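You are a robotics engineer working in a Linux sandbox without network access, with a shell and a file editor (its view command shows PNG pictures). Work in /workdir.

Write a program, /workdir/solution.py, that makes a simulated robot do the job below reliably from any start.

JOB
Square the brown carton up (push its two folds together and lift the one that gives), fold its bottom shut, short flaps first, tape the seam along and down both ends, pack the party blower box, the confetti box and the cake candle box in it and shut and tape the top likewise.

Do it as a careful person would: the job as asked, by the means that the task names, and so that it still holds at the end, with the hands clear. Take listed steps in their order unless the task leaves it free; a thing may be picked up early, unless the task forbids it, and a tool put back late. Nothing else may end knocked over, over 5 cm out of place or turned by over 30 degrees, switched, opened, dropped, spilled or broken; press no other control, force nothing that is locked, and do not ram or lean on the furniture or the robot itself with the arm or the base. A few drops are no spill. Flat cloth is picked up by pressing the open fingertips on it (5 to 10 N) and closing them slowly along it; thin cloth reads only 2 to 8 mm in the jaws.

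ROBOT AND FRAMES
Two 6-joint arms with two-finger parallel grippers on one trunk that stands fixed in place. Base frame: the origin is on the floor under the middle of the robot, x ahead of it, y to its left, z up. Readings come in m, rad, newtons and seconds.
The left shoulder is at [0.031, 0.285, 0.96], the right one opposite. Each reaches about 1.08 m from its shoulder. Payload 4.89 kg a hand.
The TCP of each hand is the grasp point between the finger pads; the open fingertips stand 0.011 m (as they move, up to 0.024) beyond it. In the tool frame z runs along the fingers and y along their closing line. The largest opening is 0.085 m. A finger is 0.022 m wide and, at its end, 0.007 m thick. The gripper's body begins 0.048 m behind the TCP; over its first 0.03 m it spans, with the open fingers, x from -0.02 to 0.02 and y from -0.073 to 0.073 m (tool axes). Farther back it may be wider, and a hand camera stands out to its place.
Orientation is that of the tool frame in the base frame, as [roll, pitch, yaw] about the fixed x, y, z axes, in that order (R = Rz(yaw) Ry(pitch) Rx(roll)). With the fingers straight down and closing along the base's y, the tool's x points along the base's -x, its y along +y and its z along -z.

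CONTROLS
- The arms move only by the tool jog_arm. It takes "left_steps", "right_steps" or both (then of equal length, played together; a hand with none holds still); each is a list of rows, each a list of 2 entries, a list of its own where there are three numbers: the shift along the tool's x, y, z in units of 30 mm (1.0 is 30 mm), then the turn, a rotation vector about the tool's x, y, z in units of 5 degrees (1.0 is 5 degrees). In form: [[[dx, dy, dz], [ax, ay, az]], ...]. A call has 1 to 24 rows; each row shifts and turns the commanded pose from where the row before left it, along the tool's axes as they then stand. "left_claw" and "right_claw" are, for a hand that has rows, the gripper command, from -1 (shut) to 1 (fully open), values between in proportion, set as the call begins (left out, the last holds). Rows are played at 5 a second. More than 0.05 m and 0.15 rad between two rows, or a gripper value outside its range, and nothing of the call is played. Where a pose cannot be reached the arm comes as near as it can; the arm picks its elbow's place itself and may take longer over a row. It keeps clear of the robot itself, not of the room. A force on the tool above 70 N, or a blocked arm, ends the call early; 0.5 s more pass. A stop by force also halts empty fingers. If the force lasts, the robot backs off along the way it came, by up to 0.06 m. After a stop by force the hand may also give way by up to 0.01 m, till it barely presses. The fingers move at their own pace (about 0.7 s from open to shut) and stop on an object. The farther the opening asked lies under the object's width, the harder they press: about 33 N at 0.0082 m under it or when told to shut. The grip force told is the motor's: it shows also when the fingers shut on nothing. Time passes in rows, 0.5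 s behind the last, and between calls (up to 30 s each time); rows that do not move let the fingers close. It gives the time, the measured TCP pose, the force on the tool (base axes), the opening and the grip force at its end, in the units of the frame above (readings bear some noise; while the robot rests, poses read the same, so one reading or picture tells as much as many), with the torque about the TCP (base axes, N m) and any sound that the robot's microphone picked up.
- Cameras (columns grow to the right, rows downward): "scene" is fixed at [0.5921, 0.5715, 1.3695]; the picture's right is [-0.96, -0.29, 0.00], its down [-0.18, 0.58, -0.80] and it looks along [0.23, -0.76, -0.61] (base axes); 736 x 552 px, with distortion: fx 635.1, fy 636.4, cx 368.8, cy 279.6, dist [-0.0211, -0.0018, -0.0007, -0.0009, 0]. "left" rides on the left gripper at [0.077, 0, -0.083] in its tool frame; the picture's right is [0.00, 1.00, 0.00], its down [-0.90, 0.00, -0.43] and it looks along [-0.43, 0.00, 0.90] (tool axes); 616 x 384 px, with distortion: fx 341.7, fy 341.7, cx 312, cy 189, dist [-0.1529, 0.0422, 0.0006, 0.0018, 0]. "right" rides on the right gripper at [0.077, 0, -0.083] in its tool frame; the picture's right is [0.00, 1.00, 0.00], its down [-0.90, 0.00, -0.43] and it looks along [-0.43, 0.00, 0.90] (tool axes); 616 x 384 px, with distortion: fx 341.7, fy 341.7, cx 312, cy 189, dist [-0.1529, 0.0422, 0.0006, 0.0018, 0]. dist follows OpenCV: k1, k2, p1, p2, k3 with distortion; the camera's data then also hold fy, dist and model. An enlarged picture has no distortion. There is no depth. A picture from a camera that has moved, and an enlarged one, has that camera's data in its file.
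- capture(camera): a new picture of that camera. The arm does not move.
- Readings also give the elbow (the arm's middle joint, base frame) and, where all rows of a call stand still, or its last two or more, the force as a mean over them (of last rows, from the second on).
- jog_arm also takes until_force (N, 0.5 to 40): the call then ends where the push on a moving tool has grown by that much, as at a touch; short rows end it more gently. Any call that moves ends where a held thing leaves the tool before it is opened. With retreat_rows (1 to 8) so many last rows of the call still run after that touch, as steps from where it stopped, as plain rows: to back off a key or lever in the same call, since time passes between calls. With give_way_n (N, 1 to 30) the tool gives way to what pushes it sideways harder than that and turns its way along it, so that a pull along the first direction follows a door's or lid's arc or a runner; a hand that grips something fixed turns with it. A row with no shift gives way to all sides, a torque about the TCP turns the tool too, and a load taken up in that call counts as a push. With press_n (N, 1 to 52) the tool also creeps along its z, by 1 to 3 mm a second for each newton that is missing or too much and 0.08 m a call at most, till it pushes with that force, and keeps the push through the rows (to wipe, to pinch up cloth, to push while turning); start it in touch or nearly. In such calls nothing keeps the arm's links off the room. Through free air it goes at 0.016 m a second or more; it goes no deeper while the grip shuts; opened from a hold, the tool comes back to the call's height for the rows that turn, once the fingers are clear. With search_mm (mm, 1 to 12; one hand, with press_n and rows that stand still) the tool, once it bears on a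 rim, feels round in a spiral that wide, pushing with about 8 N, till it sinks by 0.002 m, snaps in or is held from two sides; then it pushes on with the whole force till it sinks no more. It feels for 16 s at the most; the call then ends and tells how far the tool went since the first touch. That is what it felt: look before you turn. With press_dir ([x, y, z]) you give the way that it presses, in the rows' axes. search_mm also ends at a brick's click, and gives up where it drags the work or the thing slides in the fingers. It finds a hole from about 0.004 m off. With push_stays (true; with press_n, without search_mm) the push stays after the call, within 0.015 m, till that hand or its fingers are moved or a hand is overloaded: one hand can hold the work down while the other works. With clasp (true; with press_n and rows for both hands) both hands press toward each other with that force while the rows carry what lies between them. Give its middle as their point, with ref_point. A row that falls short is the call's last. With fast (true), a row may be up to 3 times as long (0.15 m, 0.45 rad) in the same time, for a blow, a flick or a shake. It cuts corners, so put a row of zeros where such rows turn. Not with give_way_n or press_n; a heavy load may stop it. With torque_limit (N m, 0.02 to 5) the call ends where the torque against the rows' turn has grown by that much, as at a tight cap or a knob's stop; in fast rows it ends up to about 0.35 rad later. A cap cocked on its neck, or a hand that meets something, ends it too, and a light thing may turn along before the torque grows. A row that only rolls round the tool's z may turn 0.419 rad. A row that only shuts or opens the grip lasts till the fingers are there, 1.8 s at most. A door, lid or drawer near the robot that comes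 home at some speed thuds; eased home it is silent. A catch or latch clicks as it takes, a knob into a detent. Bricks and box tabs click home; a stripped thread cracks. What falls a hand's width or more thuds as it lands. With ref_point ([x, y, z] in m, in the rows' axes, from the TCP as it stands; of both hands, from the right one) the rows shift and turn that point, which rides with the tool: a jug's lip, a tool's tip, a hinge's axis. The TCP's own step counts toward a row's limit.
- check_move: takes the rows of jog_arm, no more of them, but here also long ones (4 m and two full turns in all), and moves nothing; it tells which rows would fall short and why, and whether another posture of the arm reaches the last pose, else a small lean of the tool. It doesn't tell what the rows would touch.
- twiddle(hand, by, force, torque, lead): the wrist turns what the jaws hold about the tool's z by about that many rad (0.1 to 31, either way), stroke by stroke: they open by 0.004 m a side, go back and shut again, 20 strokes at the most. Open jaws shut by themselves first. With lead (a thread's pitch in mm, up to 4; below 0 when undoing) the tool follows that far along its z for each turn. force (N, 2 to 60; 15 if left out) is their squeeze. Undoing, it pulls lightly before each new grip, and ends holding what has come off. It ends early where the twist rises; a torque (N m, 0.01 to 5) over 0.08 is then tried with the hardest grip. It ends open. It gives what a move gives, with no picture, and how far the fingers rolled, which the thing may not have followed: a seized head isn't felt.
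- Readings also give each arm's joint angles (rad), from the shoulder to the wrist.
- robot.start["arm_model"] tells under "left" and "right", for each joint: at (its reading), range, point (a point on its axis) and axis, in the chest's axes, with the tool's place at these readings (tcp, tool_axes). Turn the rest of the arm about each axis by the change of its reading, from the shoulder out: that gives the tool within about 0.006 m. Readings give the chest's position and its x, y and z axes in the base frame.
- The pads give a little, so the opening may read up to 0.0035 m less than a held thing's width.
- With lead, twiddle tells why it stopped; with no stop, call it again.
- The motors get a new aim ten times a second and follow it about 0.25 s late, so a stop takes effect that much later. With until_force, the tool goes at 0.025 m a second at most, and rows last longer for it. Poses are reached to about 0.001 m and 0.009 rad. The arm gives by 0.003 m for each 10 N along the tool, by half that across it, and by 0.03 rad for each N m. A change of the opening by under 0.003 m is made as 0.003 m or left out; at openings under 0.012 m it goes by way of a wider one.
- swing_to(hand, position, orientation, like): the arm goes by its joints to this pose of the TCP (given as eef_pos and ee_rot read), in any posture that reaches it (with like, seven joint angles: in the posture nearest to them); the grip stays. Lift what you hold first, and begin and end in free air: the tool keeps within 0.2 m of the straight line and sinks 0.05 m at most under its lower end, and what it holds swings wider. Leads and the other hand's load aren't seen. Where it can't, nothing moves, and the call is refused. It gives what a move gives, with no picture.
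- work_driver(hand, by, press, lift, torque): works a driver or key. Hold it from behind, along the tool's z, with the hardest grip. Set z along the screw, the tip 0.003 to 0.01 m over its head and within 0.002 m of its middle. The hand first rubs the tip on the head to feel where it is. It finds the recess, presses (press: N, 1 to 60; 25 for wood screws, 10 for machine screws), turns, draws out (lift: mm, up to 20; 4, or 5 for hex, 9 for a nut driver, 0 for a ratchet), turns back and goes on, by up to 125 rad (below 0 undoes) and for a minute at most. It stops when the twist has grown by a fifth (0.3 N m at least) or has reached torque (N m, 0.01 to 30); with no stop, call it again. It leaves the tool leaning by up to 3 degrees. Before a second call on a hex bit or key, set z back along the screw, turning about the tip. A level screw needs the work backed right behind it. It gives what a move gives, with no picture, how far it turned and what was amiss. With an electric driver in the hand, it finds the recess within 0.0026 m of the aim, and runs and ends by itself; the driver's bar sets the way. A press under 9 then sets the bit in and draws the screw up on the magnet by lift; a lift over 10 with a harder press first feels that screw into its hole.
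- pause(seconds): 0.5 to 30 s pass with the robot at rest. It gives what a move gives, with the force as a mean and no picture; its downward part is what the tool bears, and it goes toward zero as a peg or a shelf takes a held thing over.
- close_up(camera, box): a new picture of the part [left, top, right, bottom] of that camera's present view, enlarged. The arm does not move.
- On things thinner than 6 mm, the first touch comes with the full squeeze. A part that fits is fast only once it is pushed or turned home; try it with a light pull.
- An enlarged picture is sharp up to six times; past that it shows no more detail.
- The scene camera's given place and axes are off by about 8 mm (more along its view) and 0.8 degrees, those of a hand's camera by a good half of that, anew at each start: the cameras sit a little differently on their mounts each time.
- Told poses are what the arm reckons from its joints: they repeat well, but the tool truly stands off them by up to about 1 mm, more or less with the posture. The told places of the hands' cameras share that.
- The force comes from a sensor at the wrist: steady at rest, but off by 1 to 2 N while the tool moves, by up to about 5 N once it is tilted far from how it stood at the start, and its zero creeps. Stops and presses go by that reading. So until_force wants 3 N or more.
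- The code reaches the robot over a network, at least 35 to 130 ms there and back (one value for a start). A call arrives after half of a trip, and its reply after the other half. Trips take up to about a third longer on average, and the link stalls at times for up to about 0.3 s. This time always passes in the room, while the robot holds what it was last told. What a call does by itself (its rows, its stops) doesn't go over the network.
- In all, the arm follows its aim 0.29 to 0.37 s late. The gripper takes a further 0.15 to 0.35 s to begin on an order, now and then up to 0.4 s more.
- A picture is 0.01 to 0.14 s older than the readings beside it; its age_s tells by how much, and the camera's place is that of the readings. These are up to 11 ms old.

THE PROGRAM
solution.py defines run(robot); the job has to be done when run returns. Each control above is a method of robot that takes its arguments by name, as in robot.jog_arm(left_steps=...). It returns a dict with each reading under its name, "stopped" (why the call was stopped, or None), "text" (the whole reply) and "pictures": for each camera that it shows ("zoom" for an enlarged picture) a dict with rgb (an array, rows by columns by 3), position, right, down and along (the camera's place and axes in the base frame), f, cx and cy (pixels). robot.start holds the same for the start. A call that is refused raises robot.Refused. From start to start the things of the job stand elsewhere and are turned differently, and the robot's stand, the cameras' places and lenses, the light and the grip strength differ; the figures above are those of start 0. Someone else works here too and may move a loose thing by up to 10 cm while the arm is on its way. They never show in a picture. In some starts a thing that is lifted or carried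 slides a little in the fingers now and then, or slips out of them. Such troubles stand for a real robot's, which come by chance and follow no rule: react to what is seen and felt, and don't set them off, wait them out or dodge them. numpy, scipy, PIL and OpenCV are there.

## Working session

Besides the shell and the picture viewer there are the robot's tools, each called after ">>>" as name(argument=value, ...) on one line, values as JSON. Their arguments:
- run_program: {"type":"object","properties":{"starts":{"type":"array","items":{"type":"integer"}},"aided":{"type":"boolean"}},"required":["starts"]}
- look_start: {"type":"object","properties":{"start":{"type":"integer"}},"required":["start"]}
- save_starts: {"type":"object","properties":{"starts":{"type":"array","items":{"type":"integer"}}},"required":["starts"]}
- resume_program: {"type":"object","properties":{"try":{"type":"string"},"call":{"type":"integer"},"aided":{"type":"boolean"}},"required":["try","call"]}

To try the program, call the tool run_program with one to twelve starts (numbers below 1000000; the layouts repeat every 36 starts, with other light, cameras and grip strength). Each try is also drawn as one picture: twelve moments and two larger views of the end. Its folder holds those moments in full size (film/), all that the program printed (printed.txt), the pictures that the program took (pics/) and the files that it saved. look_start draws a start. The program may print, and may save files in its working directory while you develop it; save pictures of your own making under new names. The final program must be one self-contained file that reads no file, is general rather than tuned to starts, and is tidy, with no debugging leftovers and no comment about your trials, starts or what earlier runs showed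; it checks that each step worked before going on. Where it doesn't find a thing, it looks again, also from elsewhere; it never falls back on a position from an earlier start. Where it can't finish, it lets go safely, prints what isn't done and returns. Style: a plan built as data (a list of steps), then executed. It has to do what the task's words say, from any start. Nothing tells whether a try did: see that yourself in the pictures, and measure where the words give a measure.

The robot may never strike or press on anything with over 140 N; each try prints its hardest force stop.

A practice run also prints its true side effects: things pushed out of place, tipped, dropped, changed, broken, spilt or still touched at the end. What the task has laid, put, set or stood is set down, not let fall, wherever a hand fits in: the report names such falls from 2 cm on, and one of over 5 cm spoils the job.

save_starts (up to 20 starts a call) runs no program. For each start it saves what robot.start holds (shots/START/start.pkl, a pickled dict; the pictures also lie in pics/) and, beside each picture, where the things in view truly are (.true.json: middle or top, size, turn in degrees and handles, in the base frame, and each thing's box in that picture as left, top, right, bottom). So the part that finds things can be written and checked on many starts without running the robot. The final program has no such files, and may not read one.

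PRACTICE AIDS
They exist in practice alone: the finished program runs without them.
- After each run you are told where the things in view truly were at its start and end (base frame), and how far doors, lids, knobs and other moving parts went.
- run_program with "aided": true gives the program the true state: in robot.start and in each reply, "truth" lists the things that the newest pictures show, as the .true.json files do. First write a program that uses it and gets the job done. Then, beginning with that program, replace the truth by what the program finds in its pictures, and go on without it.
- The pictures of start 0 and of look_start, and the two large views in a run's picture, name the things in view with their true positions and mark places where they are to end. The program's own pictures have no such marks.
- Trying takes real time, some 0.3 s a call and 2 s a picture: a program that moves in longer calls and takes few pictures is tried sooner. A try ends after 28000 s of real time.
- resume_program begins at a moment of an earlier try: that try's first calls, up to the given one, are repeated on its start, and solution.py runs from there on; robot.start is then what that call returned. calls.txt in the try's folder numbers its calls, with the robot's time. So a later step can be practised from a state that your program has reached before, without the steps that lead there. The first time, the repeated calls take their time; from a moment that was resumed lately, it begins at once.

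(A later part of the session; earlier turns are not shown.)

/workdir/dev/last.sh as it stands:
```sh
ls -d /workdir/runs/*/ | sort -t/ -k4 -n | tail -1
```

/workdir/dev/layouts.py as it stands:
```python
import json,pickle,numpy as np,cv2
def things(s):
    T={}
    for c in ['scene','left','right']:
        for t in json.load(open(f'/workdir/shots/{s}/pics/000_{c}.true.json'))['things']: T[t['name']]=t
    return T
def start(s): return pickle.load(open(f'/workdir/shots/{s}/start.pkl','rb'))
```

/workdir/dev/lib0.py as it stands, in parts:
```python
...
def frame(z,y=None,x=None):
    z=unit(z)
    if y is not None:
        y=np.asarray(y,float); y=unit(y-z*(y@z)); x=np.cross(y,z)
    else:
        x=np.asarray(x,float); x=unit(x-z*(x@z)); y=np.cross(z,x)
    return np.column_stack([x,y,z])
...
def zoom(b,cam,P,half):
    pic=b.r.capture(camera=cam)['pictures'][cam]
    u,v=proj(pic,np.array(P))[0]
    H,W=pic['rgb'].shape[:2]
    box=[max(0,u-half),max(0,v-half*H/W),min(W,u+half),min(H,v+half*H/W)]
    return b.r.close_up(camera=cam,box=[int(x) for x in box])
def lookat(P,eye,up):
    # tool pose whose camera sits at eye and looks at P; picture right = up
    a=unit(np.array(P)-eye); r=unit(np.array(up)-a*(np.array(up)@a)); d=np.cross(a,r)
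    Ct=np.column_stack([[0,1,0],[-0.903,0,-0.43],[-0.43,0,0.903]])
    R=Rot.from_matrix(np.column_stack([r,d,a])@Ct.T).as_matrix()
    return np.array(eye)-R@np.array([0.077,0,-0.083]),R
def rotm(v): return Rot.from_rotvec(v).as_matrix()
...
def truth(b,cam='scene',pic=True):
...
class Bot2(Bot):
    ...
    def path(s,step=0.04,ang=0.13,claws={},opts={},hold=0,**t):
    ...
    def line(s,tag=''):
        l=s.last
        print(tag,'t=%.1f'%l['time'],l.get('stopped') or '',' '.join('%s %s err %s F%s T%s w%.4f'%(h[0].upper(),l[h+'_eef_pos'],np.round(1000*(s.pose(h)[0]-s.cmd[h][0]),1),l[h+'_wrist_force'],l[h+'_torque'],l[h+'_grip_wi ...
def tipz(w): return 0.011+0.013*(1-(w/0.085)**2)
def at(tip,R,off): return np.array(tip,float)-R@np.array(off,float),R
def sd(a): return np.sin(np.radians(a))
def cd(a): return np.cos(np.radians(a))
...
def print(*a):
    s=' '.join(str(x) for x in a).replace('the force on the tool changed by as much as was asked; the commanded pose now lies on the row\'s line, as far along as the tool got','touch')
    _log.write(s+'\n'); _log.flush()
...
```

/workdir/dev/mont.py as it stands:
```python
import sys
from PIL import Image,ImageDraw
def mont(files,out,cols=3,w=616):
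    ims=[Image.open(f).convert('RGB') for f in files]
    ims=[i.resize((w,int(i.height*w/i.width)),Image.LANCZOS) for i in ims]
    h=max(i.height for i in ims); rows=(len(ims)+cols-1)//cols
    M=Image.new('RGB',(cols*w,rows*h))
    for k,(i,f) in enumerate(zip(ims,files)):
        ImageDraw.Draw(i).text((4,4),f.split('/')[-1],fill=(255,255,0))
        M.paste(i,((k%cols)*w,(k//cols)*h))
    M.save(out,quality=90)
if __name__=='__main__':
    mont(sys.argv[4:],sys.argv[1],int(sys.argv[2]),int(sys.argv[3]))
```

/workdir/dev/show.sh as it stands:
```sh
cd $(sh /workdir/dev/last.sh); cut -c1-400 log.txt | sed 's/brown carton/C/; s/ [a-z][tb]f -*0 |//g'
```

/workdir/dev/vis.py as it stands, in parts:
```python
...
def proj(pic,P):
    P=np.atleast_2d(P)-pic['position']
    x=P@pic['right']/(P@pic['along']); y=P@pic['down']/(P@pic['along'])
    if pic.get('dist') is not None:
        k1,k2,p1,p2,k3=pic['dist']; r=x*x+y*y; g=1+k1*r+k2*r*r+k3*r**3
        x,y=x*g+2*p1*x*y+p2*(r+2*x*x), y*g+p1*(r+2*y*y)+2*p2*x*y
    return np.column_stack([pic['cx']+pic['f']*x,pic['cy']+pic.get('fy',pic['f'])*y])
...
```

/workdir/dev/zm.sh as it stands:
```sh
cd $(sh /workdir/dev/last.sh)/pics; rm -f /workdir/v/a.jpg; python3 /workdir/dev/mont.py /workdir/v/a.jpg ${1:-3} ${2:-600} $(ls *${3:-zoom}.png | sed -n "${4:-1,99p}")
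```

```bash
cd /workdir/dev; cat > lib1.py <<'E'
Z=np.array([0,0,1.])
def Rz(a): return rotm([0,0,np.radians(a)])
def Ry(a): return rotm([0,np.radians(a),0])
def Rx(a): return rotm([np.radians(a),0,0])
DOWN=frame([0,0,-1],y=[0,1,0])
def claw(w): return w/0.0425-1
def W(F,pose): return F[0]+F[1]@np.array(pose[0],float),F[1]@pose[1]
def lying(T):
    t=T['brown carton']; th=T['brown carton left wall']['now'] if 'brown carton left wall' in T else 180-T['brown carton back wall']['now']
    return (np.array(t['centre']),Rz(t['yaw']+90)),th
def flap_grip(side,th,back=0,s=0.075,p=0):
    w=np.array([0,-cd(th),sd(th)]); z=np.array([cd(p),0,0])-sd(p)*w
    R=frame(z,x=-w)
    return np.array([-0.113,0.11*side,0])+s*w-back*z,R
def J(b): print('   q',b.last['left_joint angles'],b.last['right_joint angles'])
E
cat > e1.py <<'E'
def run(robot):
    b=Bot2(robot)
    w=0.05; c=claw(w); tz=tipz(w)
    # drag
    b.path(right=([0.78,-0.26,0.785],DOWN),left=([0.6,0.15,1.0],DOWN),claws=dict(right=c,left=c))
    b.path(right=([0.78,-0.26,0.76],DOWN),opts=dict(until_force=4),step=0.004); p=b.pose('right')[0]; b.line('touch')
    b.path(right=(p-[0,0,0.005],DOWN),hold=1)
    b.path(right=(p+[-0.096,-0.032,-0.005],DOWN),step=0.015,hold=1); b.line('drag')
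    b.path(right=(p+[-0.096,-0.032,0.05],DOWN))
    F,th=lying(truth(b)); print(F[0])
    RL=frame([0,0,-1],x=[0,1,0]); RR=frame([0,0,-1],x=[0,-1,0])
    def L(y,tilt=0,z=0): R=Rx(-tilt)@RL; return W(F,at([0,y,z],R,[-0.011*cd(tilt)**8*0,0,tz]))
    def Rr(y,z=0): return W(F,at([0,y,z],RR,[0,0,tz]))
    yl,yr=0.11+0.011+0.012,-0.26-0.011-0.008
    b.path(left=L(yl,0,0.08),right=Rr(yr,0.08))
    b.path(left=L(yl),right=Rr(yr),step=0.02,hold=1)
    b.path(left=L(yl-0.04),opts=dict(until_force=6),step=0.004); b.line('touch')
    yl=(F[1].T@(b.pose('left')[0]-F[0]))[1]; yr=(F[1].T@(b.pose('right')[0]-F[0]))[1]
    def pose(th,f):
        e=f*0.00038; d=0.15*(1-cd(th)); a=min(d,0.10); tilt=np.clip(th-45,0,38)
        return L(yl-a-e,tilt,0.011*sd(tilt)),Rr(yr+(d-a)+e,0.15*(sd(th)-sd(2)))
    for grp in ([(2,42)],[(4,42),(7,30),(11,20),(18,12),(30,6)],[(37,5),(45,4),(52,3),(60,2),(67,2),(75,1),(82,1),(90,0),(97,0)]):
        P=[pose(*g) for g in grp]
        b.path(left=[q[0] for q in P],right=[q[1] for q in P],step=0.008,ang=0.06); b.line(grp[-1]); truth(b)
    pl,Rl=b.cmd['left']; pr,Rr_=b.cmd['right']
    b.path(right=[(pr+[0,-0.04,-0.004],Rr_),(pr+[0,-0.09,-0.02],Rr_),(pr+[0,-0.12,0.08],Rr_)],step=0.015)
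    b.path(left=[(pl+[0,0.02,0.01],Rl),(pl+[0,0.08,0.15],Rl)]); b.line('off')
    F,th=lying(truth(b))
    b.path(left=W(F,flap_grip(1,th,0.12,s=0.15)),right=W(F,flap_grip(-1,th,0.12,s=0.15))); b.line('pre'); J(b)
    b.path(left=W(F,flap_grip(1,th,0.05)),right=W(F,flap_grip(-1,th,0.05))); b.line('pre'); J(b)
    robot.capture(camera='left')
    b.path(left=W(F,flap_grip(1,th)),right=W(F,flap_grip(-1,th)),step=0.02); b.line('in')
    b.path(left=b.cmd['left'],right=b.cmd['right'],claws=dict(left=-1,right=-1),hold=4); b.line('grip'); truth(b)
    F=(F[0]+[0,0,0.02],F[1])
    ths=[th]+list(np.linspace(th,128,8)[1:])
    b.path(left=[W(F,flap_grip(1,a)) for a in ths],right=[W(F,flap_grip(-1,a)) for a in ths],ang=0.08); b.line('over'); truth(b); J(b)
    ths=np.linspace(128,90,5)
    b.path(left=[W(F,flap_grip(1,a)) for a in ths],right=[W(F,flap_grip(-1,a)) for a in ths],ang=0.08); b.line('back'); truth(b)
    psi=60; C=np.array([0.745,-0.22,0.74])
    c0=F[0]+F[1]@[0,0,0.075]; c1=C+[0,0,0.127+0.02]
    Fs=[]
    for k in np.linspace(0,1,13):
        R=Rz(psi*k)@Ry(90*k); cc=c0+(c1-c0)*k+[0,0,0.04*np.sin(np.pi*k)]
        Fs.append((cc-R@[0,0,0.075],R))
    b.path(left=[W(f,flap_grip(1,90)) for f in Fs],right=[W(f,flap_grip(-1,90)) for f in Fs]); b.line('up'); truth(b); J(b)
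    f=(Fs[-1][0]-[0,0,0.0205],Fs[-1][1])
    b.path(left=W(f,flap_grip(1,90)),right=W(f,flap_grip(-1,90)),step=0.005); b.line('down')
    b.path(left=b.cmd['left'],right=b.cmd['right'],claws=dict(left=c,right=c),hold=4)
    b.path(left=W(f,flap_grip(1,90,0.06)),right=W(f,flap_grip(-1,90,0.06))); b.line('free'); truth(b)
    zoom(b,'scene',C+[0,0,0.1],150)
E
cat lib0.py lib1.py e1.py > ../solution.py
```

```text
(no output)
```

>>> run_program(starts=[9], aided=true)

```text
start 9: the program ran to its end; ended at 55 s after 38 calls; force stops 0; side effects: none; picture: runs/019_start9/film.png
truly, at the start (base frame, m): brown carton middle [0.78, -0.185, 0.742], turned -90.0 degrees; party blower box middle [0.714, 0.096, 0.768], turned -5.0 degrees; brown carton inside top [0.735, -0.185, 0.818], turned -90.0 degrees; confetti box middle [0.719, 0.191, 0.767], turned -1.0 degrees; cake candle box middle [0.709, 0.001, 0.763], turned -5.0 degrees; brown carton back bottom flap middle [0.691, -0.335, 0.751], turned to 0.0 degrees (shut 90.0, open 0.0); brown carton back wall middle [0.78, -0.335, 0.751], turned to 178.0 degrees (shut 90.0, open 0.0); order board middle [0.714, 0.096, 0.745], turned -3.0 degrees; red tape gun middle [0.791, -0.58, 0.769], turned 0.0 degrees; brown carton back top flap middle [0.869, -0.335, 0.751], turned to 0.0 degrees (shut 90.0, open 0.0); brown carton front bottom flap middle [0.691, -0.185, 0.742], turned to 0.0 degrees (shut 90.0, open 0.0); brown carton left bottom flap middle [0.695, -0.15, 0.748], turned to 0.0 degrees (shut 90.0, open 0.0); brown carton left wall middle [0.78, -0.15, 0.748], turned to 2.0 degrees (shut 90.0, open 0.0); brown carton front top flap middle [0.869, -0.185, 0.742], turned to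 0.0 degrees (shut 90.0, open 0.0); brown carton left top flap middle [0.865, -0.15, 0.748], turned to 0.0 degrees (shut 90.0, open 0.0)
truly, at the end (base frame, m): brown carton middle [0.691, -0.322, 0.742], turned -91.0 degrees; party blower box middle [0.714, 0.096, 0.768], turned -5.0 degrees; brown carton inside top [0.646, -0.321, 0.818], turned -91.0 degrees; confetti box middle [0.719, 0.191, 0.767], turned -1.0 degrees; cake candle box middle [0.709, 0.001, 0.763], turned -5.0 degrees; brown carton left bottom flap middle [0.607, -0.266, 0.794], turned to 0.0 degrees (shut 90.0, open 0.0); brown carton front bottom flap middle [0.602, -0.32, 0.742], turned to 0.0 degrees (shut 90.0, open 0.0); brown carton back bottom flap middle [0.6, -0.434, 0.843], turned to 0.0 degrees (shut 90.0, open 0.0); brown carton right bottom flap middle [0.603, -0.488, 0.791], turned to -0.0 degrees (shut 90.0, open 0.0); brown carton left wall middle [0.692, -0.268, 0.794], turned to 40.5 degrees (shut 90.0, open 0.0); brown carton right wall middle [0.688, -0.49, 0.791], turned to 40.5 degrees (shut 90.0, open 0.0); brown carton back wall middle [0.689, -0.436, 0.843], turned to 139.5 degrees (shut 90.0, open 0.0); brown carton right top flap middle [0.773, -0.492, 0.791], turned to -0.0 degrees (shut 90.0, open 0.0); brown carton left top flap middle [0.777, -0.269, 0.794], turned to 0.0 degrees (shut 90.0, open 0.0); brown carton back top flap middle [0.777, -0.438, 0.843], turned to 0.0 degrees (shut 90.0, open 0.0); brown carton front top flap middle [0.78, -0.324, 0.742], turned to 0.1 degrees (shut 90.0, open 0.0)
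truly, parts that move: brown carton back bottom flap turns from 90 (shut) to 0 (open) degrees: 0 at the start, 0 to 0 on the way, 0 at the end; brown carton back wall turns from 90 (shut) to 0 (open) degrees: 178 at the start, 78.6 to 178 on the way, 139.5 at the end; brown carton back top flap turns from 90 (shut) to 0 (open) degrees: 0 at the start, 0 to 0 on the way, 0 at the end; brown carton front bottom flap turns from 90 (shut) to 0 (open) degrees: 0 at the start, 0 to 0 on the way, 0 at the end; brown carton left bottom flap turns from 90 (shut) to 0 (open) degrees: 0 at the start, 0 to 0 on the way, 0 at the end; brown carton left wall turns from 90 (shut) to 0 (open) degrees: 2 at the start, 2 to 101.4 on the way, 40.5 at the end; brown carton front top flap turns from 90 (shut) to 0 (open) degrees: 0 at the start, 0 to 0.1 on the way, 0.1 at the end; brown carton left top flap turns from 90 (shut) to 0 (open) degrees: 0 at the start, 0 to 0 on the way, 0 at the end
```

```bash
cd /workdir; sh dev/show.sh; cp $(sh dev/last.sh)/film.png v/f.png
```

```text
touch t=4.0 stopped in row 6 (right hand): touch L [0.5997, 0.1508, 0.9998] err [0. 0. 0.] F[0.3, 0.2, 0.0] T[-0.03, 0.04, 0.0] w0.0505 R [0.7796, -0.2599, 0.7728] err [0. 0. 0.] F[-0.3, 0.0, 1.8] T[0.0, 0.01, 0.02] w0.0505
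drag t=7.5  L [0.5996, 0.1509, 0.9998] err [-0.1  0.1  0. ] F[0.2, 0.0, 0.1] T[0.0, 0.05, 0.01] w0.0505 R [0.6859, -0.2918, 0.7726] err [2.3 0.1 4.8] F[4.1, 2.0, 9.6] T[0.07, 0.02, -0.04] w0.0508
  T: C [0.693, -0.213, 0.742] yaw -91.0 tilt 0 | bw 178 | lw 2 | red tape gun [0.791, -0.58, 0.769] yaw 0.0 tilt 0
[ 0.693 -0.213  0.742]
touch t=16.3 stopped in row 8 (left hand): touch L [0.6953, -0.1026, 0.7612] err [0. 0. 0.] F[0.3, -0.1, 0.0] T[0.01, 0.06, 0.02] w0.0505 R [0.6878, -0.4938, 0.7613] err [0. 0. 0.] F[0.5, -0.1, 0.1] T[-0.03, 0.08, 0.01] w0.0505
(2, 42) t=17.6  L [0.6976, -0.1031, 0.7615] err [ 3.  15.5 -0. ] F[-1.0, 43.1, 5.8] T[0.65, -0.07, -0.26] w0.0505 R [0.6887, -0.4927, 0.7637] err [  0.3 -14.9   2.2] F[-0.8, -43.3, 1.5] T[-0.53, 0.1, 0.2] w0.0505
  T: C [0.695, -0.223, 0.742] yaw -91.0 tilt 0 | bw 177 | lw 3 | red tape gun [0.791, -0.58, 0.769] yaw 0.0 tilt 0
(30, 6) t=20.8  L [0.695, -0.1218, 0.7612] err [ 0.5  3.2 -0.3] F[0.8, 8.4, -0.9] T[0.14, 0.05, 0.01] w0.0505 R [0.688, -0.4946, 0.8319] err [-0.1 -3.1  0.6] F[-0.3, -8.4, 1.9] T[-0.04, 0.0, 0.09] w0.0505
  T: C [0.693, -0.243, 0.742] yaw -91.0 tilt 0 | bw 150 | lw 30 | red tape gun [0.791, -0.58, 0.769] yaw 0.0 tilt 0
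(97, 0) t=27.4  L [0.6934, -0.1901, 0.7639] err [ 0.   0.5 -0.2] F[0.3, 2.4, -1.0] T[-0.03, 0.04, -0.02] w0.0505 R [0.6893, -0.4254, 0.9054] err [0.  0.1 0.3] F[0.1, -1.5, 0.4] T[-0.01, 0.05, 0.03] w0.0505
  T: C [0.691, -0.321, 0.75] yaw -91.0 tilt 3 | bw 79 | lw 101 | red tape gun [0.791, -0.58, 0.769] yaw 0.0 tilt 0
off t=32.7  L [0.6931, -0.1102, 0.9138] err [-0.3  0.4 -0.3] F[0.0, 1.1, 0.4] T[-0.06, 0.02, -0.02] w0.0505 R [0.6887, -0.5451, 0.9847] err [-0.6  0.4 -0.4] F[-0.1, -0.2, 0.0] T[0.03, -0.01, -0.01] w0.0505
  T: C [0.691, -0.322, 0.742] yaw -91.0 tilt 0 | bw 140 | lw 40 | red tape gun [0.791, -0.58, 0.769] yaw 0.0 tilt 0
pre t=37.1  L [0.4915, -0.2919, 0.8507] err [33.5 30.1 11.3] F[-2.6, -5.6, -0.8] T[0.17, -0.18, 0.78] w0.0505 R [0.4996, -0.5423, 0.868] err [45.5 -0.3 28.6] F[-0.7, -0.5, 1.4] T[-0.13, 0.24, 0.05] w0.0505
   q [1.094, 1.25, 0.0, 1.18, 3.709, 2.482, -0.62] [-1.222, 0.785, 0.0, 2.726, 3.697, 0.194, -0.845]
pre t=38.1  L [0.5146, -0.2768, 0.8301] err [-14.3 -10.6  39.4] F[-2.9, -5.9, -0.5] T[0.17, -0.16, 0.83] w0.0505 R [0.5007, -0.5404, 0.8659] err [-24.4 -54.2  75.2] F[-0.6, -0.6, 1.2] T[-0.13, 0.22, 0.05] w0.0505
   q [1.054, 1.281, 0.0, 1.183, 3.761, 2.442, -0.641] [-1.216, 0.812, 0.0, 2.723, 3.747, 0.194, -0.815]
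in t=39.1  L [0.5309, -0.2788, 0.8275] err [-48.  -11.7  36.8] F[-2.5, -5.5, -0.4] T[0.16, -0.13, 0.78] w0.0505 R [0.513, -0.5367, 0.8635] err [-62.1 -49.7  72.8] F[-0.9, -0.3, 1.2] T[-0.15, 0.22, 0.0] w0.0505
grip t=41.4  L [0.5308, -0.2787, 0.8274] err [-48.1 -11.6  36.7] F[-2.5, -5.4, -0.6] T[0.17, -0.16, 0.77] w0.0000 R [0.5129, -0.5366, 0.8638] err [-62.2 -49.6  73.1] F[-1.5, -0.2, 1.0] T[-0.15, 0.19, -0.04] w0.0000
  T: C [0.691, -0.322, 0.742] yaw -91.0 tilt 0 | bw 140 | lw 40 | rw 40
over t=43.2  L [0.5389, -0.263, 0.861] err [-41.8 -99.1  39.9] F[-2.7, -5.6, -0.8] T[0.16, -0.21, 0.78] w0.0000 R [0.5108, -0.5154, 0.8883] err [ -66.1 -131.6   67.2] F[-0.8, -0.4, 0.8] T[-0.12, 0.16, 0.01] w0.0000
  T: C [0.691, -0.322, 0.742] yaw -91.0 tilt 0 | bw 140 | lw 40 | rw 40
   q [1.014, 1.216, 0.0, 1.229, 3.754, 2.405, -0.367] [-1.141, 0.86, 0.0, 2.704, 4.131, 0.222, -0.672]
back t=46.8  L [0.5276, -0.2921, 0.8233] err [-52.3 -82.1 -13.7] F[-2.0, -5.3, -0.6] T[0.16, -0.15, 0.72] w0.0000 R [0.5177, -0.5533, 0.8598] err [ -58.4 -123.3   22.8] F[-1.0, -0.2, 1.4] T[-0.16, 0.25, -0.02] w0.0000
  T: C [0.691, -0.322, 0.742] yaw -91.0 tilt 0 | bw 140 | lw 40 | rw 40
up t=49.5  L [0.5193, -0.3181, 0.8296] err [-130.4 -153.1 -170.4] F[-2.8, -5.7, -0.2] T[0.16, -0.09, 0.78] w0.0000 R [0.5693, -0.5885, 0.8853] err [-271.  -313.5 -114.7] F[-0.1, -0.8, 0.6] T[-0.12, 0.19, 0.11] w0.0000
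  T: C [0.691, -0.322, 0.742] yaw -91.0 tilt 0 | bw 140 | lw 40 | red tape gun [0.791, -0.58, 0.769] yaw 0.0 tilt 0 | rw 40
   q [1.107, 1.463, 0.0, 0.778, 3.552, 2.651, -1.012] [-1.079, 0.433, 0.0, 2.299, 2.166, 0.236, -1.169]
down t=51.4  L [0.5395, -0.3184, 0.8274] err [-110.2 -153.4 -152.1] F[-3.2, -5.8, -0.5] T[0.13, -0.14, 0.79] w0.0000 R [0.5864, -0.5768, 0.8813] err [-253.9 -301.8  -98.2] F[-0.1, -0.6, 0.9] T[-0.14, 0.2, 0.1] w0.0000
free t=54.8  L [0.5199, -0.318, 0.8304] err [-129.8 -153.  -209.1] F[-2.6, -6.5, -0.1] T[0.17, -0.08, 0.9] w0.0500 R [0.5616, -0.5944, 0.8868] err [-278.7 -319.4 -152.7] F[-0.5, 0.2, 1.1] T[-0.17, 0.22, -0.02] w0.0500
  T: C [0.691, -0.322, 0.742] yaw -91.0 tilt 0 | bw 140 | lw 40 | rw 40
```

View /workdir/v/f.png

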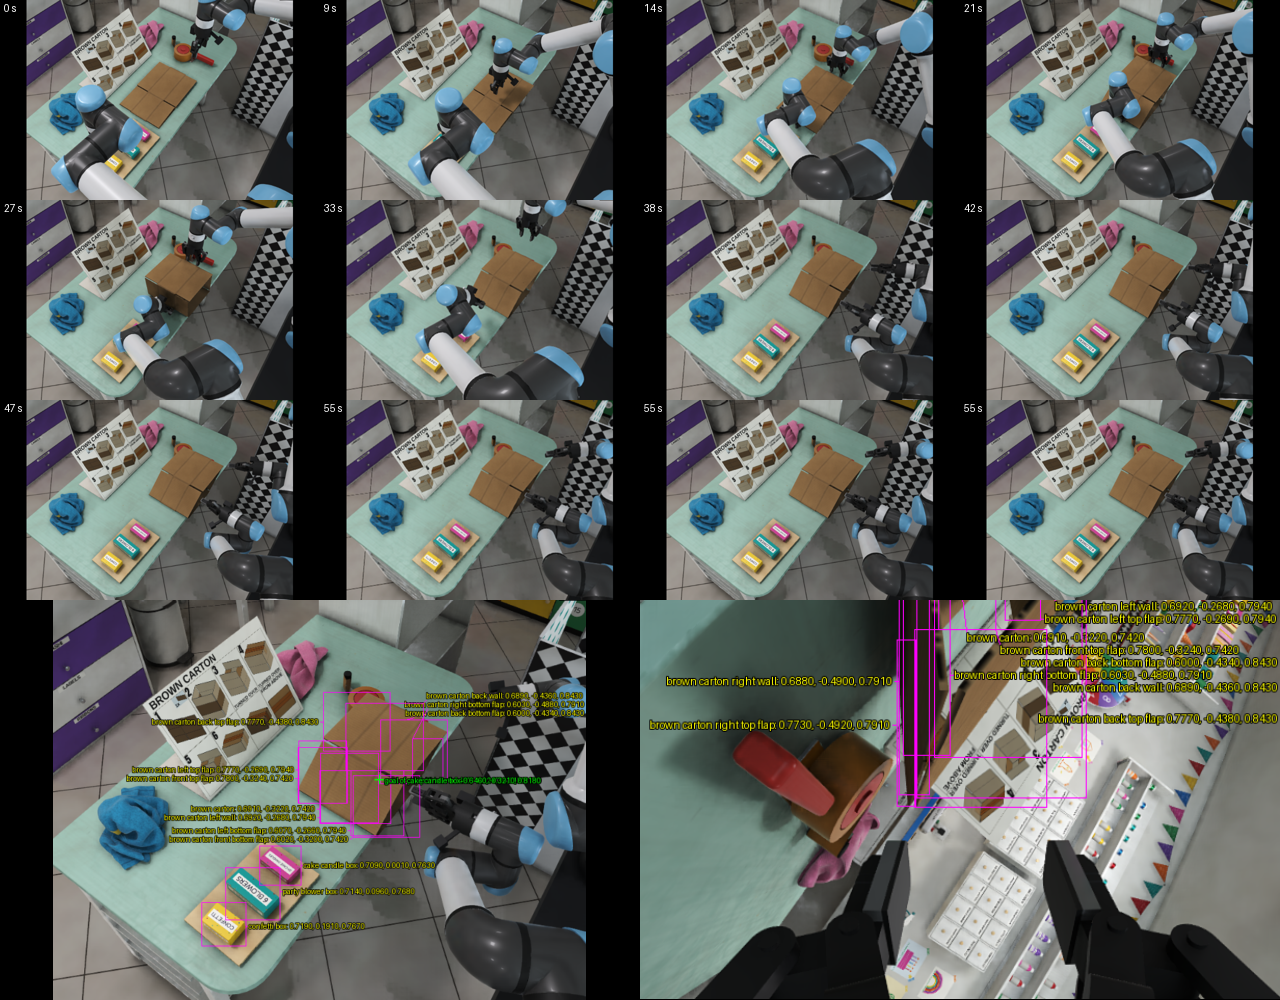

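```bash
cd /workdir/dev; cat ../runs/019*/calls.txt | tr '\n' ';'; cat > e1.py <<'E'
def chk(b,h,poses):
    seq=[b.cmd[h]]+poses
    rows=[[(a[1].T@(g[0]-a[0])/0.03).tolist(),(np.degrees(Rot.from_matrix(a[1].T@g[1]).as_rotvec())/5).tolist()] for a,g in zip(seq,seq[1:])]
    r=b.r.check_move(**{h+'_steps':rows}); print(h,r['text'][:600]); return r
def run(robot):
    b=Bot2(robot)
    F=(np.array([0.691,-0.322,0.742]),Rz(-1))
    for h,s in(('left',1),('right',-1)):
        r=chk(b,h,[W(F,flap_grip(s,40,0.12,s=0.15)),W(F,flap_grip(s,40,0.05)),W(F,flap_grip(s,40))])
    print({k:v for k,v in r.items() if k!='text'})
    b.path(left=lookat([0.1,-0.1,0.9],np.array([0.75,0.0,1.15]),[0,1,0])); b.line(); robot.capture(camera='left')
    b.path(left=lookat([0.4,-0.2,0.9],np.array([0.7,0.2,1.15]),[-1,1,0])); b.line(); robot.capture(camera='left')
E
cat lib0.py lib1.py e1.py > ../solution.py; python3 - <<'E'
from layouts import *
import numpy as np
np.set_printoptions(precision=4,suppress=True,linewidth=200)
for h in ('left','right'):
    m=start(9)['arm_model'][h]
    for k,v in m.items(): print(h,k,np.array(v).round(4).tolist())
E
```

```text
1 2.3 s jog_arm;2 4.0 s jog_arm;3 5.2 s jog_arm;4 7.5 s jog_arm;5 8.6 s jog_arm;6 8.7 s capture;7 12.3 s jog_arm;8 14.0 s jog_arm;9 16.3 s jog_arm;10 17.6 s jog_arm;11 17.7 s capture;12 20.8 s jog_arm;13 20.9 s capture;14 26.4 s jog_arm;15 27.4 s jog_arm;16 27.5 s capture;17 31.0 s jog_arm;18 32.7 s jog_arm;19 32.8 s capture;20 37.1 s jog_arm;21 38.1 s jog_arm;22 38.2 s capture;23 39.1 s jog_arm;24 41.4 s jog_arm;25 41.5 s capture;26 43.2 s jog_arm;27 43.3 s capture;28 46.8 s jog_arm;29 46.9 s capture;30 48.6 s jog_arm;31 49.5 s jog_arm;32 49.6 s capture;33 51.4 s jog_arm;34 53.9 s jog_arm;35 54.8 s jog_arm;36 54.9 s capture;37 55.0 s capture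;38 55.1 s close_up;left at [0.1019, 0.3182, 0.0, 1.4589, 1.7774, 1.571, 0.1021]
left range [[-2.9671, 2.9671], [-1.6581, 1.9548], [0.0, 0.0], [0.0349, 2.8623], [-1.1519, 4.7648], [-2.9671, 2.9671], [-3.0543, 3.0543]]
left point [[0.06, 0.42, 0.0], [0.046, 0.2827, 0.0], [0.046, 0.2827, 0.0], [0.1916, 0.3995, 0.4037], [0.5733, 0.3604, 0.3234], [0.5603, 0.2341, 0.3234], [0.6598, 0.2239, 0.2234]]
left axis [[0.0, 0.0, -1.0], [0.1018, 0.9948, 0.0], [0.0, 0.0, 0.0], [0.1018, 0.9948, 0.0], [-0.1018, -0.9948, 0.0], [0.9948, -0.1018, 0.0003], [-0.0003, -0.0001, 1.0]]Traceback (most recent call last):
  File "<stdin>", line 6, in <module>
numpy._core._exceptions._UFuncOutputCastingError: Cannot cast ufunc 'multiply' output from dtype('float64') to dtype('bool') with casting rule 'same_kind'
```

>>> resume_program(try="019_start9", call=18)

```text
start 9: the program ran to its end; ended at 37 s after 6 calls; force stops 0; side effects: none; picture: runs/020_start9/film.png
truly, at the start (base frame, m): brown carton middle [0.78, -0.185, 0.742], turned -90.0 degrees; party blower box middle [0.714, 0.096, 0.768], turned -5.0 degrees; brown carton inside top [0.735, -0.185, 0.818], turned -90.0 degrees; confetti box middle [0.719, 0.191, 0.767], turned -1.0 degrees; cake candle box middle [0.709, 0.001, 0.763], turned -5.0 degrees; brown carton back bottom flap middle [0.691, -0.335, 0.751], turned to 0.0 degrees (shut 90.0, open 0.0); brown carton back wall middle [0.78, -0.335, 0.751], turned to 178.0 degrees (shut 90.0, open 0.0); order board middle [0.714, 0.096, 0.745], turned -3.0 degrees; red tape gun middle [0.791, -0.58, 0.769], turned 0.0 degrees; brown carton back top flap middle [0.869, -0.335, 0.751], turned to 0.0 degrees (shut 90.0, open 0.0); brown carton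 front bottom flap middle [0.691, -0.185, 0.742], turned to 0.0 degrees (shut 90.0, open 0.0); brown carton left bottom flap middle [0.695, -0.15, 0.748], turned to 0.0 degrees (shut 90.0, open 0.0); brown carton left wall middle [0.78, -0.15, 0.748], turned to 2.0 degrees (shut 90.0, open 0.0); brown carton front top flap middle [0.869, -0.185, 0.742], turned to 0.0 degrees (shut 90.0, open 0.0); brown carton left top flap middle [0.865, -0.15, 0.748], turned to 0.0 degrees (shut 90.0, open 0.0)
truly, at the end (base frame, m): brown carton middle [0.691, -0.322, 0.742], turned -91.0 degrees; party blower box middle [0.714, 0.096, 0.768], turned -5.0 degrees; brown carton inside top [0.646, -0.321, 0.818], turned -91.0 degrees; confetti box middle [0.719, 0.191, 0.767], turned -1.0 degrees; cake candle box middle [0.709, 0.001, 0.763], turned -5.0 degrees; brown carton back wall middle [0.689, -0.436, 0.843], turned to 139.5 degrees (shut 90.0, open 0.0); brown carton back top flap middle [0.777, -0.438, 0.843], turned to 0.0 degrees (shut 90.0, open 0.0); brown carton back bottom flap middle [0.6, -0.434, 0.843], turned to 0.0 degrees (shut 90.0, open 0.0); brown carton right wall middle [0.688, -0.49, 0.791], turned to 40.5 degrees (shut 90.0, open 0.0); brown carton right top flap middle [0.773, -0.492, 0.791], turned to -0.0 degrees (shut 90.0, open 0.0); brown carton right bottom flap middle [0.603, -0.488, 0.791], turned to -0.0 degrees (shut 90.0, open 0.0); red tape gun middle [0.791, -0.58, 0.769], turned 0.0 degrees; brown carton left wall middle [0.692, -0.268, 0.794], turned to 40.5 degrees (shut 90.0, open 0.0); brown carton left bottom flap middle [0.607, -0.266, 0.794], turned to 0.0 degrees (shut 90.0, open 0.0); brown carton left top flap middle [0.777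, -0.269, 0.794], turned to 0.0 degrees (shut 90.0, open 0.0); order board middle [0.714, 0.096, 0.745], turned -3.0 degrees
truly, parts that move: brown carton back bottom flap turns from 90 (shut) to 0 (open) degrees: 0 at the start, 0 to 0 on the way, 0 at the end; brown carton back wall turns from 90 (shut) to 0 (open) degrees: 178 at the start, 78.6 to 178 on the way, 139.5 at the end; brown carton back top flap turns from 90 (shut) to 0 (open) degrees: 0 at the start, 0 to 0 on the way, 0 at the end; brown carton front bottom flap turns from 90 (shut) to 0 (open) degrees: 0 at the start, 0 to 0 on the way, 0 at the end; brown carton left bottom flap turns from 90 (shut) to 0 (open) degrees: 0 at the start, 0 to 0 on the way, 0 at the end; brown carton left wall turns from 90 (shut) to 0 (open) degrees: 2 at the start, 2 to 101.4 on the way, 40.5 at the end; brown carton front top flap turns from 90 (shut) to 0 (open) degrees: 0 at the start, 0 to 0.1 on the way, 0.1 at the end; brown carton left top flap turns from 90 (shut) to 0 (open) degrees: 0 at the start, 0 to 0 on the way, 0 at the end
```

```bash
cd /workdir; cat $(sh dev/last.sh)/log.txt;  sh dev/zm.sh 2 800 left '2,9p'
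```

```text
left every row is in reach
right right hand would fall short: row 1, 2, 3 (row 1: the arm would meet the robot's body; short by 0.053 m and 0.506 rad; another posture of the arm reaches the last pose)
{'stopped': None, 'right hand would fall short': "row 1, 2, 3 (row 1: the arm would meet the robot's body; short by 0.053 m and 0.506 rad; another posture of the arm reaches the last pose)", 'pictures': {}}
 t=35.4  L [0.6809, -0.0739, 0.977] err [  18.6  -58.5 -103. ] F[1.0, 2.7, 2.2] T[-0.27, 0.01, 0.2] w0.0505 R [0.6888, -0.5455, 0.9849] err [ 0.1 -0.5  0.1] F[-0.3, -0.4, 0.8] T[0.04, -0.03, 0.0] w0.0505
 t=36.4  L [0.6822, -0.0715, 0.9748] err [  29.4 -205.   -96.7] F[1.2, 2.8, 2.0] T[-0.28, 0.02, 0.22] w0.0505 R [0.6889, -0.5452, 0.9848] err [ 0.2 -0.2  0. ] F[-0.1, -0.1, 0.8] T[0.02, -0.02, 0.0] w0.0505
```

```bash
cd /workdir/dev; python3 - <<'E'
from layouts import *
from vis import *
import numpy as np
for s in range(36):
    p=start(s)['pictures']['scene']
    for k in('position','right','down','along'): p[k]=np.array(p[k])
    P=np.array([[0.1,0,0.9]]); d=(P-p['position'])@p['along']
    print(s,p['position'].round(2),proj(p,P).round(),d.round(2))
m=start(9)['arm_model']
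for h in ('left','right'):
    for k,v in m[h].items(): print(h,k,v)
E
```

```text
0 [0.59 0.57 1.37] [[1019.  412.]] [0.6]
1 [0.3  0.51 1.51] [[868. 545.]] [0.64]
2 [0.71 0.47 1.53] [[906. 338.]] [0.73]
3 [ 0.59 -0.86  1.41] [[-121.  181.]] [0.89]
4 [ 0.15 -0.62  1.35] [[-303.  526.]] [0.54]
5 [ 0.27 -1.12  1.95] [[  2. 349.]] [1.37]
6 [ 0.53 -0.73  1.4 ] [[-348.  339.]] [0.65]
7 [ 0.56 -0.64  1.6 ] [[-264.  296.]] [0.78]
8 [ 0.64 -0.75  1.47] [[-415.  341.]] [0.69]
9 [0.28 0.46 1.87] [[680. 554.]] [0.94]
10 [ 0.43 -0.7   1.39] [[-321.  343.]] [0.65]
11 [0.65 0.47 1.41] [[1092.  456.]] [0.58]
12 [0.4  0.31 1.58] [[949. 880.]] [0.52]
13 [ 0.03 -0.72  1.5 ] [[-75. 439.]] [0.78]
14 [0.33 0.34 1.51] [[832. 662.]] [0.53]
15 [0.61 0.55 1.43] [[1091.  469.]] [0.59]
16 [ 0.7  -0.73  1.42] [[-319.  263.]] [0.74]
17 [0.59 0.62 1.51] [[839. 297.]] [0.78]
18 [0.59 0.54 1.46] [[914. 375.]] [0.67]
19 [0.19 0.72 2.2 ] [[646. 481.]] [1.34]
20 [0.56 0.36 1.59] [[880. 497.]] [0.69]
21 [ 0.43 -0.67  1.54] [[-323.  433.]] [0.67]
22 [ 0.56 -0.73  1.52] [[-427.  385.]] [0.69]
23 [ 0.59 -0.81  1.49] [[-425.  343.]] [0.73]
24 [ 0.58 -0.77  1.47] [[-236.  241.]] [0.8]
25 [0.47 0.58 1.32] [[928. 395.]] [0.6]
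26 [ 0.74 -0.77  1.35] [[-78. 166.]] [0.89]
27 [ 0.64 -0.77  1.4 ] [[-124.  184.]] [0.84]
28 [ 0.52 -0.59  1.58] [[-263.  424.]] [0.7]
29 [0.61 0.39 1.55] [[1000.  567.]] [0.62]
30 [0.66 0.66 1.38] [[930. 310.]] [0.72]
31 [ 0.62 -0.8   1.4 ] [[-184.  205.]] [0.83]
32 [ 0.37 -0.72  1.39] [[-356.  400.]] [0.6]
33 [0.64 0.64 1.49] [[953. 335.]] [0.76]
34 [ 0.66 -0.73  1.38] [[-354.  304.]] [0.67]
35 [ 0.54 -0.02  1.72] [[605. 875.]] [0.66]
left at [0.10193, 0.31817, 0.0, 1.45892, 1.77744, 1.57097, 0.1021]
left range [[-2.96706, 2.96706], [-1.65806, 1.95477], [0.0, 0.0], [0.03491, 2.86234], [-1.15192, 4.76475], [-2.96706, 2.96706], [-3.05433, 3.05433]]
left point [[0.06, 0.42, 0.0], [0.046, 0.2827, 0.0], [0.046, 0.2827, 0.0], [0.1916, 0.3995, 0.4037], [0.5733, 0.3604, 0.3234], [0.5603, 0.2341, 0.3234], [0.6598, 0.2239, 0.2234]]
left axis [[0.0, 0.0, -1.0], [0.1018, 0.9948, 0.0], [0.0, 0.0, 0.0], [0.1018, 0.9948, 0.0], [-0.1018, -0.9948, 0.0], [0.9948, -0.1018, 0.0003], [-0.0003, -0.0001, 1.0]]
left slides [False, False, False, False, False, False, False]
left tcp [0.6599, 0.2239, 0.0814]
left tool_axes [[-1.0, -0.0001, -0.0003], [-0.0001, 1.0, 0.0001], [0.0003, 0.0001, -1.0]]
right at [-0.20071, 0.2508, 0.0, 1.63101, 1.88077, 1.57027, -0.20159]
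right range [[-2.96706, 2.96706], [-1.65806, 1.95477], [0.0, 0.0], [0.03491, 2.86234], [-1.15192, 4.76475], [-2.96706, 2.96706], [-3.05433, 3.05433]]
right point [[0.06, -0.42, 0.0], [0.0875, -0.2848, 0.0], [0.0875, -0.2848, 0.0], [0.1647, -0.4342, 0.4117], [0.5305, -0.5085, 0.2918], [0.5558, -0.3841, 0.2918], [0.6537, -0.4039, 0.1917]]
right axis [[0.0, 0.0, 1.0], [0.1993, 0.9799, 0.0], [0.0, 0.0, 0.0], [0.1993, 0.9799, 0.0], [-0.1993, -0.9799, 0.0], [-0.9799, 0.1993, 0.001], [-0.0008, 0.0008, -1.0]]
right slides [False, False, False, False, False, False, False]
right tcp [0.6536, -0.4038, 0.0496]
right tool_axes [[-1.0, -0.001, 0.0008], [-0.001, 1.0, 0.0008], [-0.0008, 0.0008, -1.0]]
```

```bash
cd /workdir; python3 dev/mont.py v/a.jpg 2 736 shots/19/pics/000_scene.png shots/5/pics/000_scene.png
```

```text
(no output)
```

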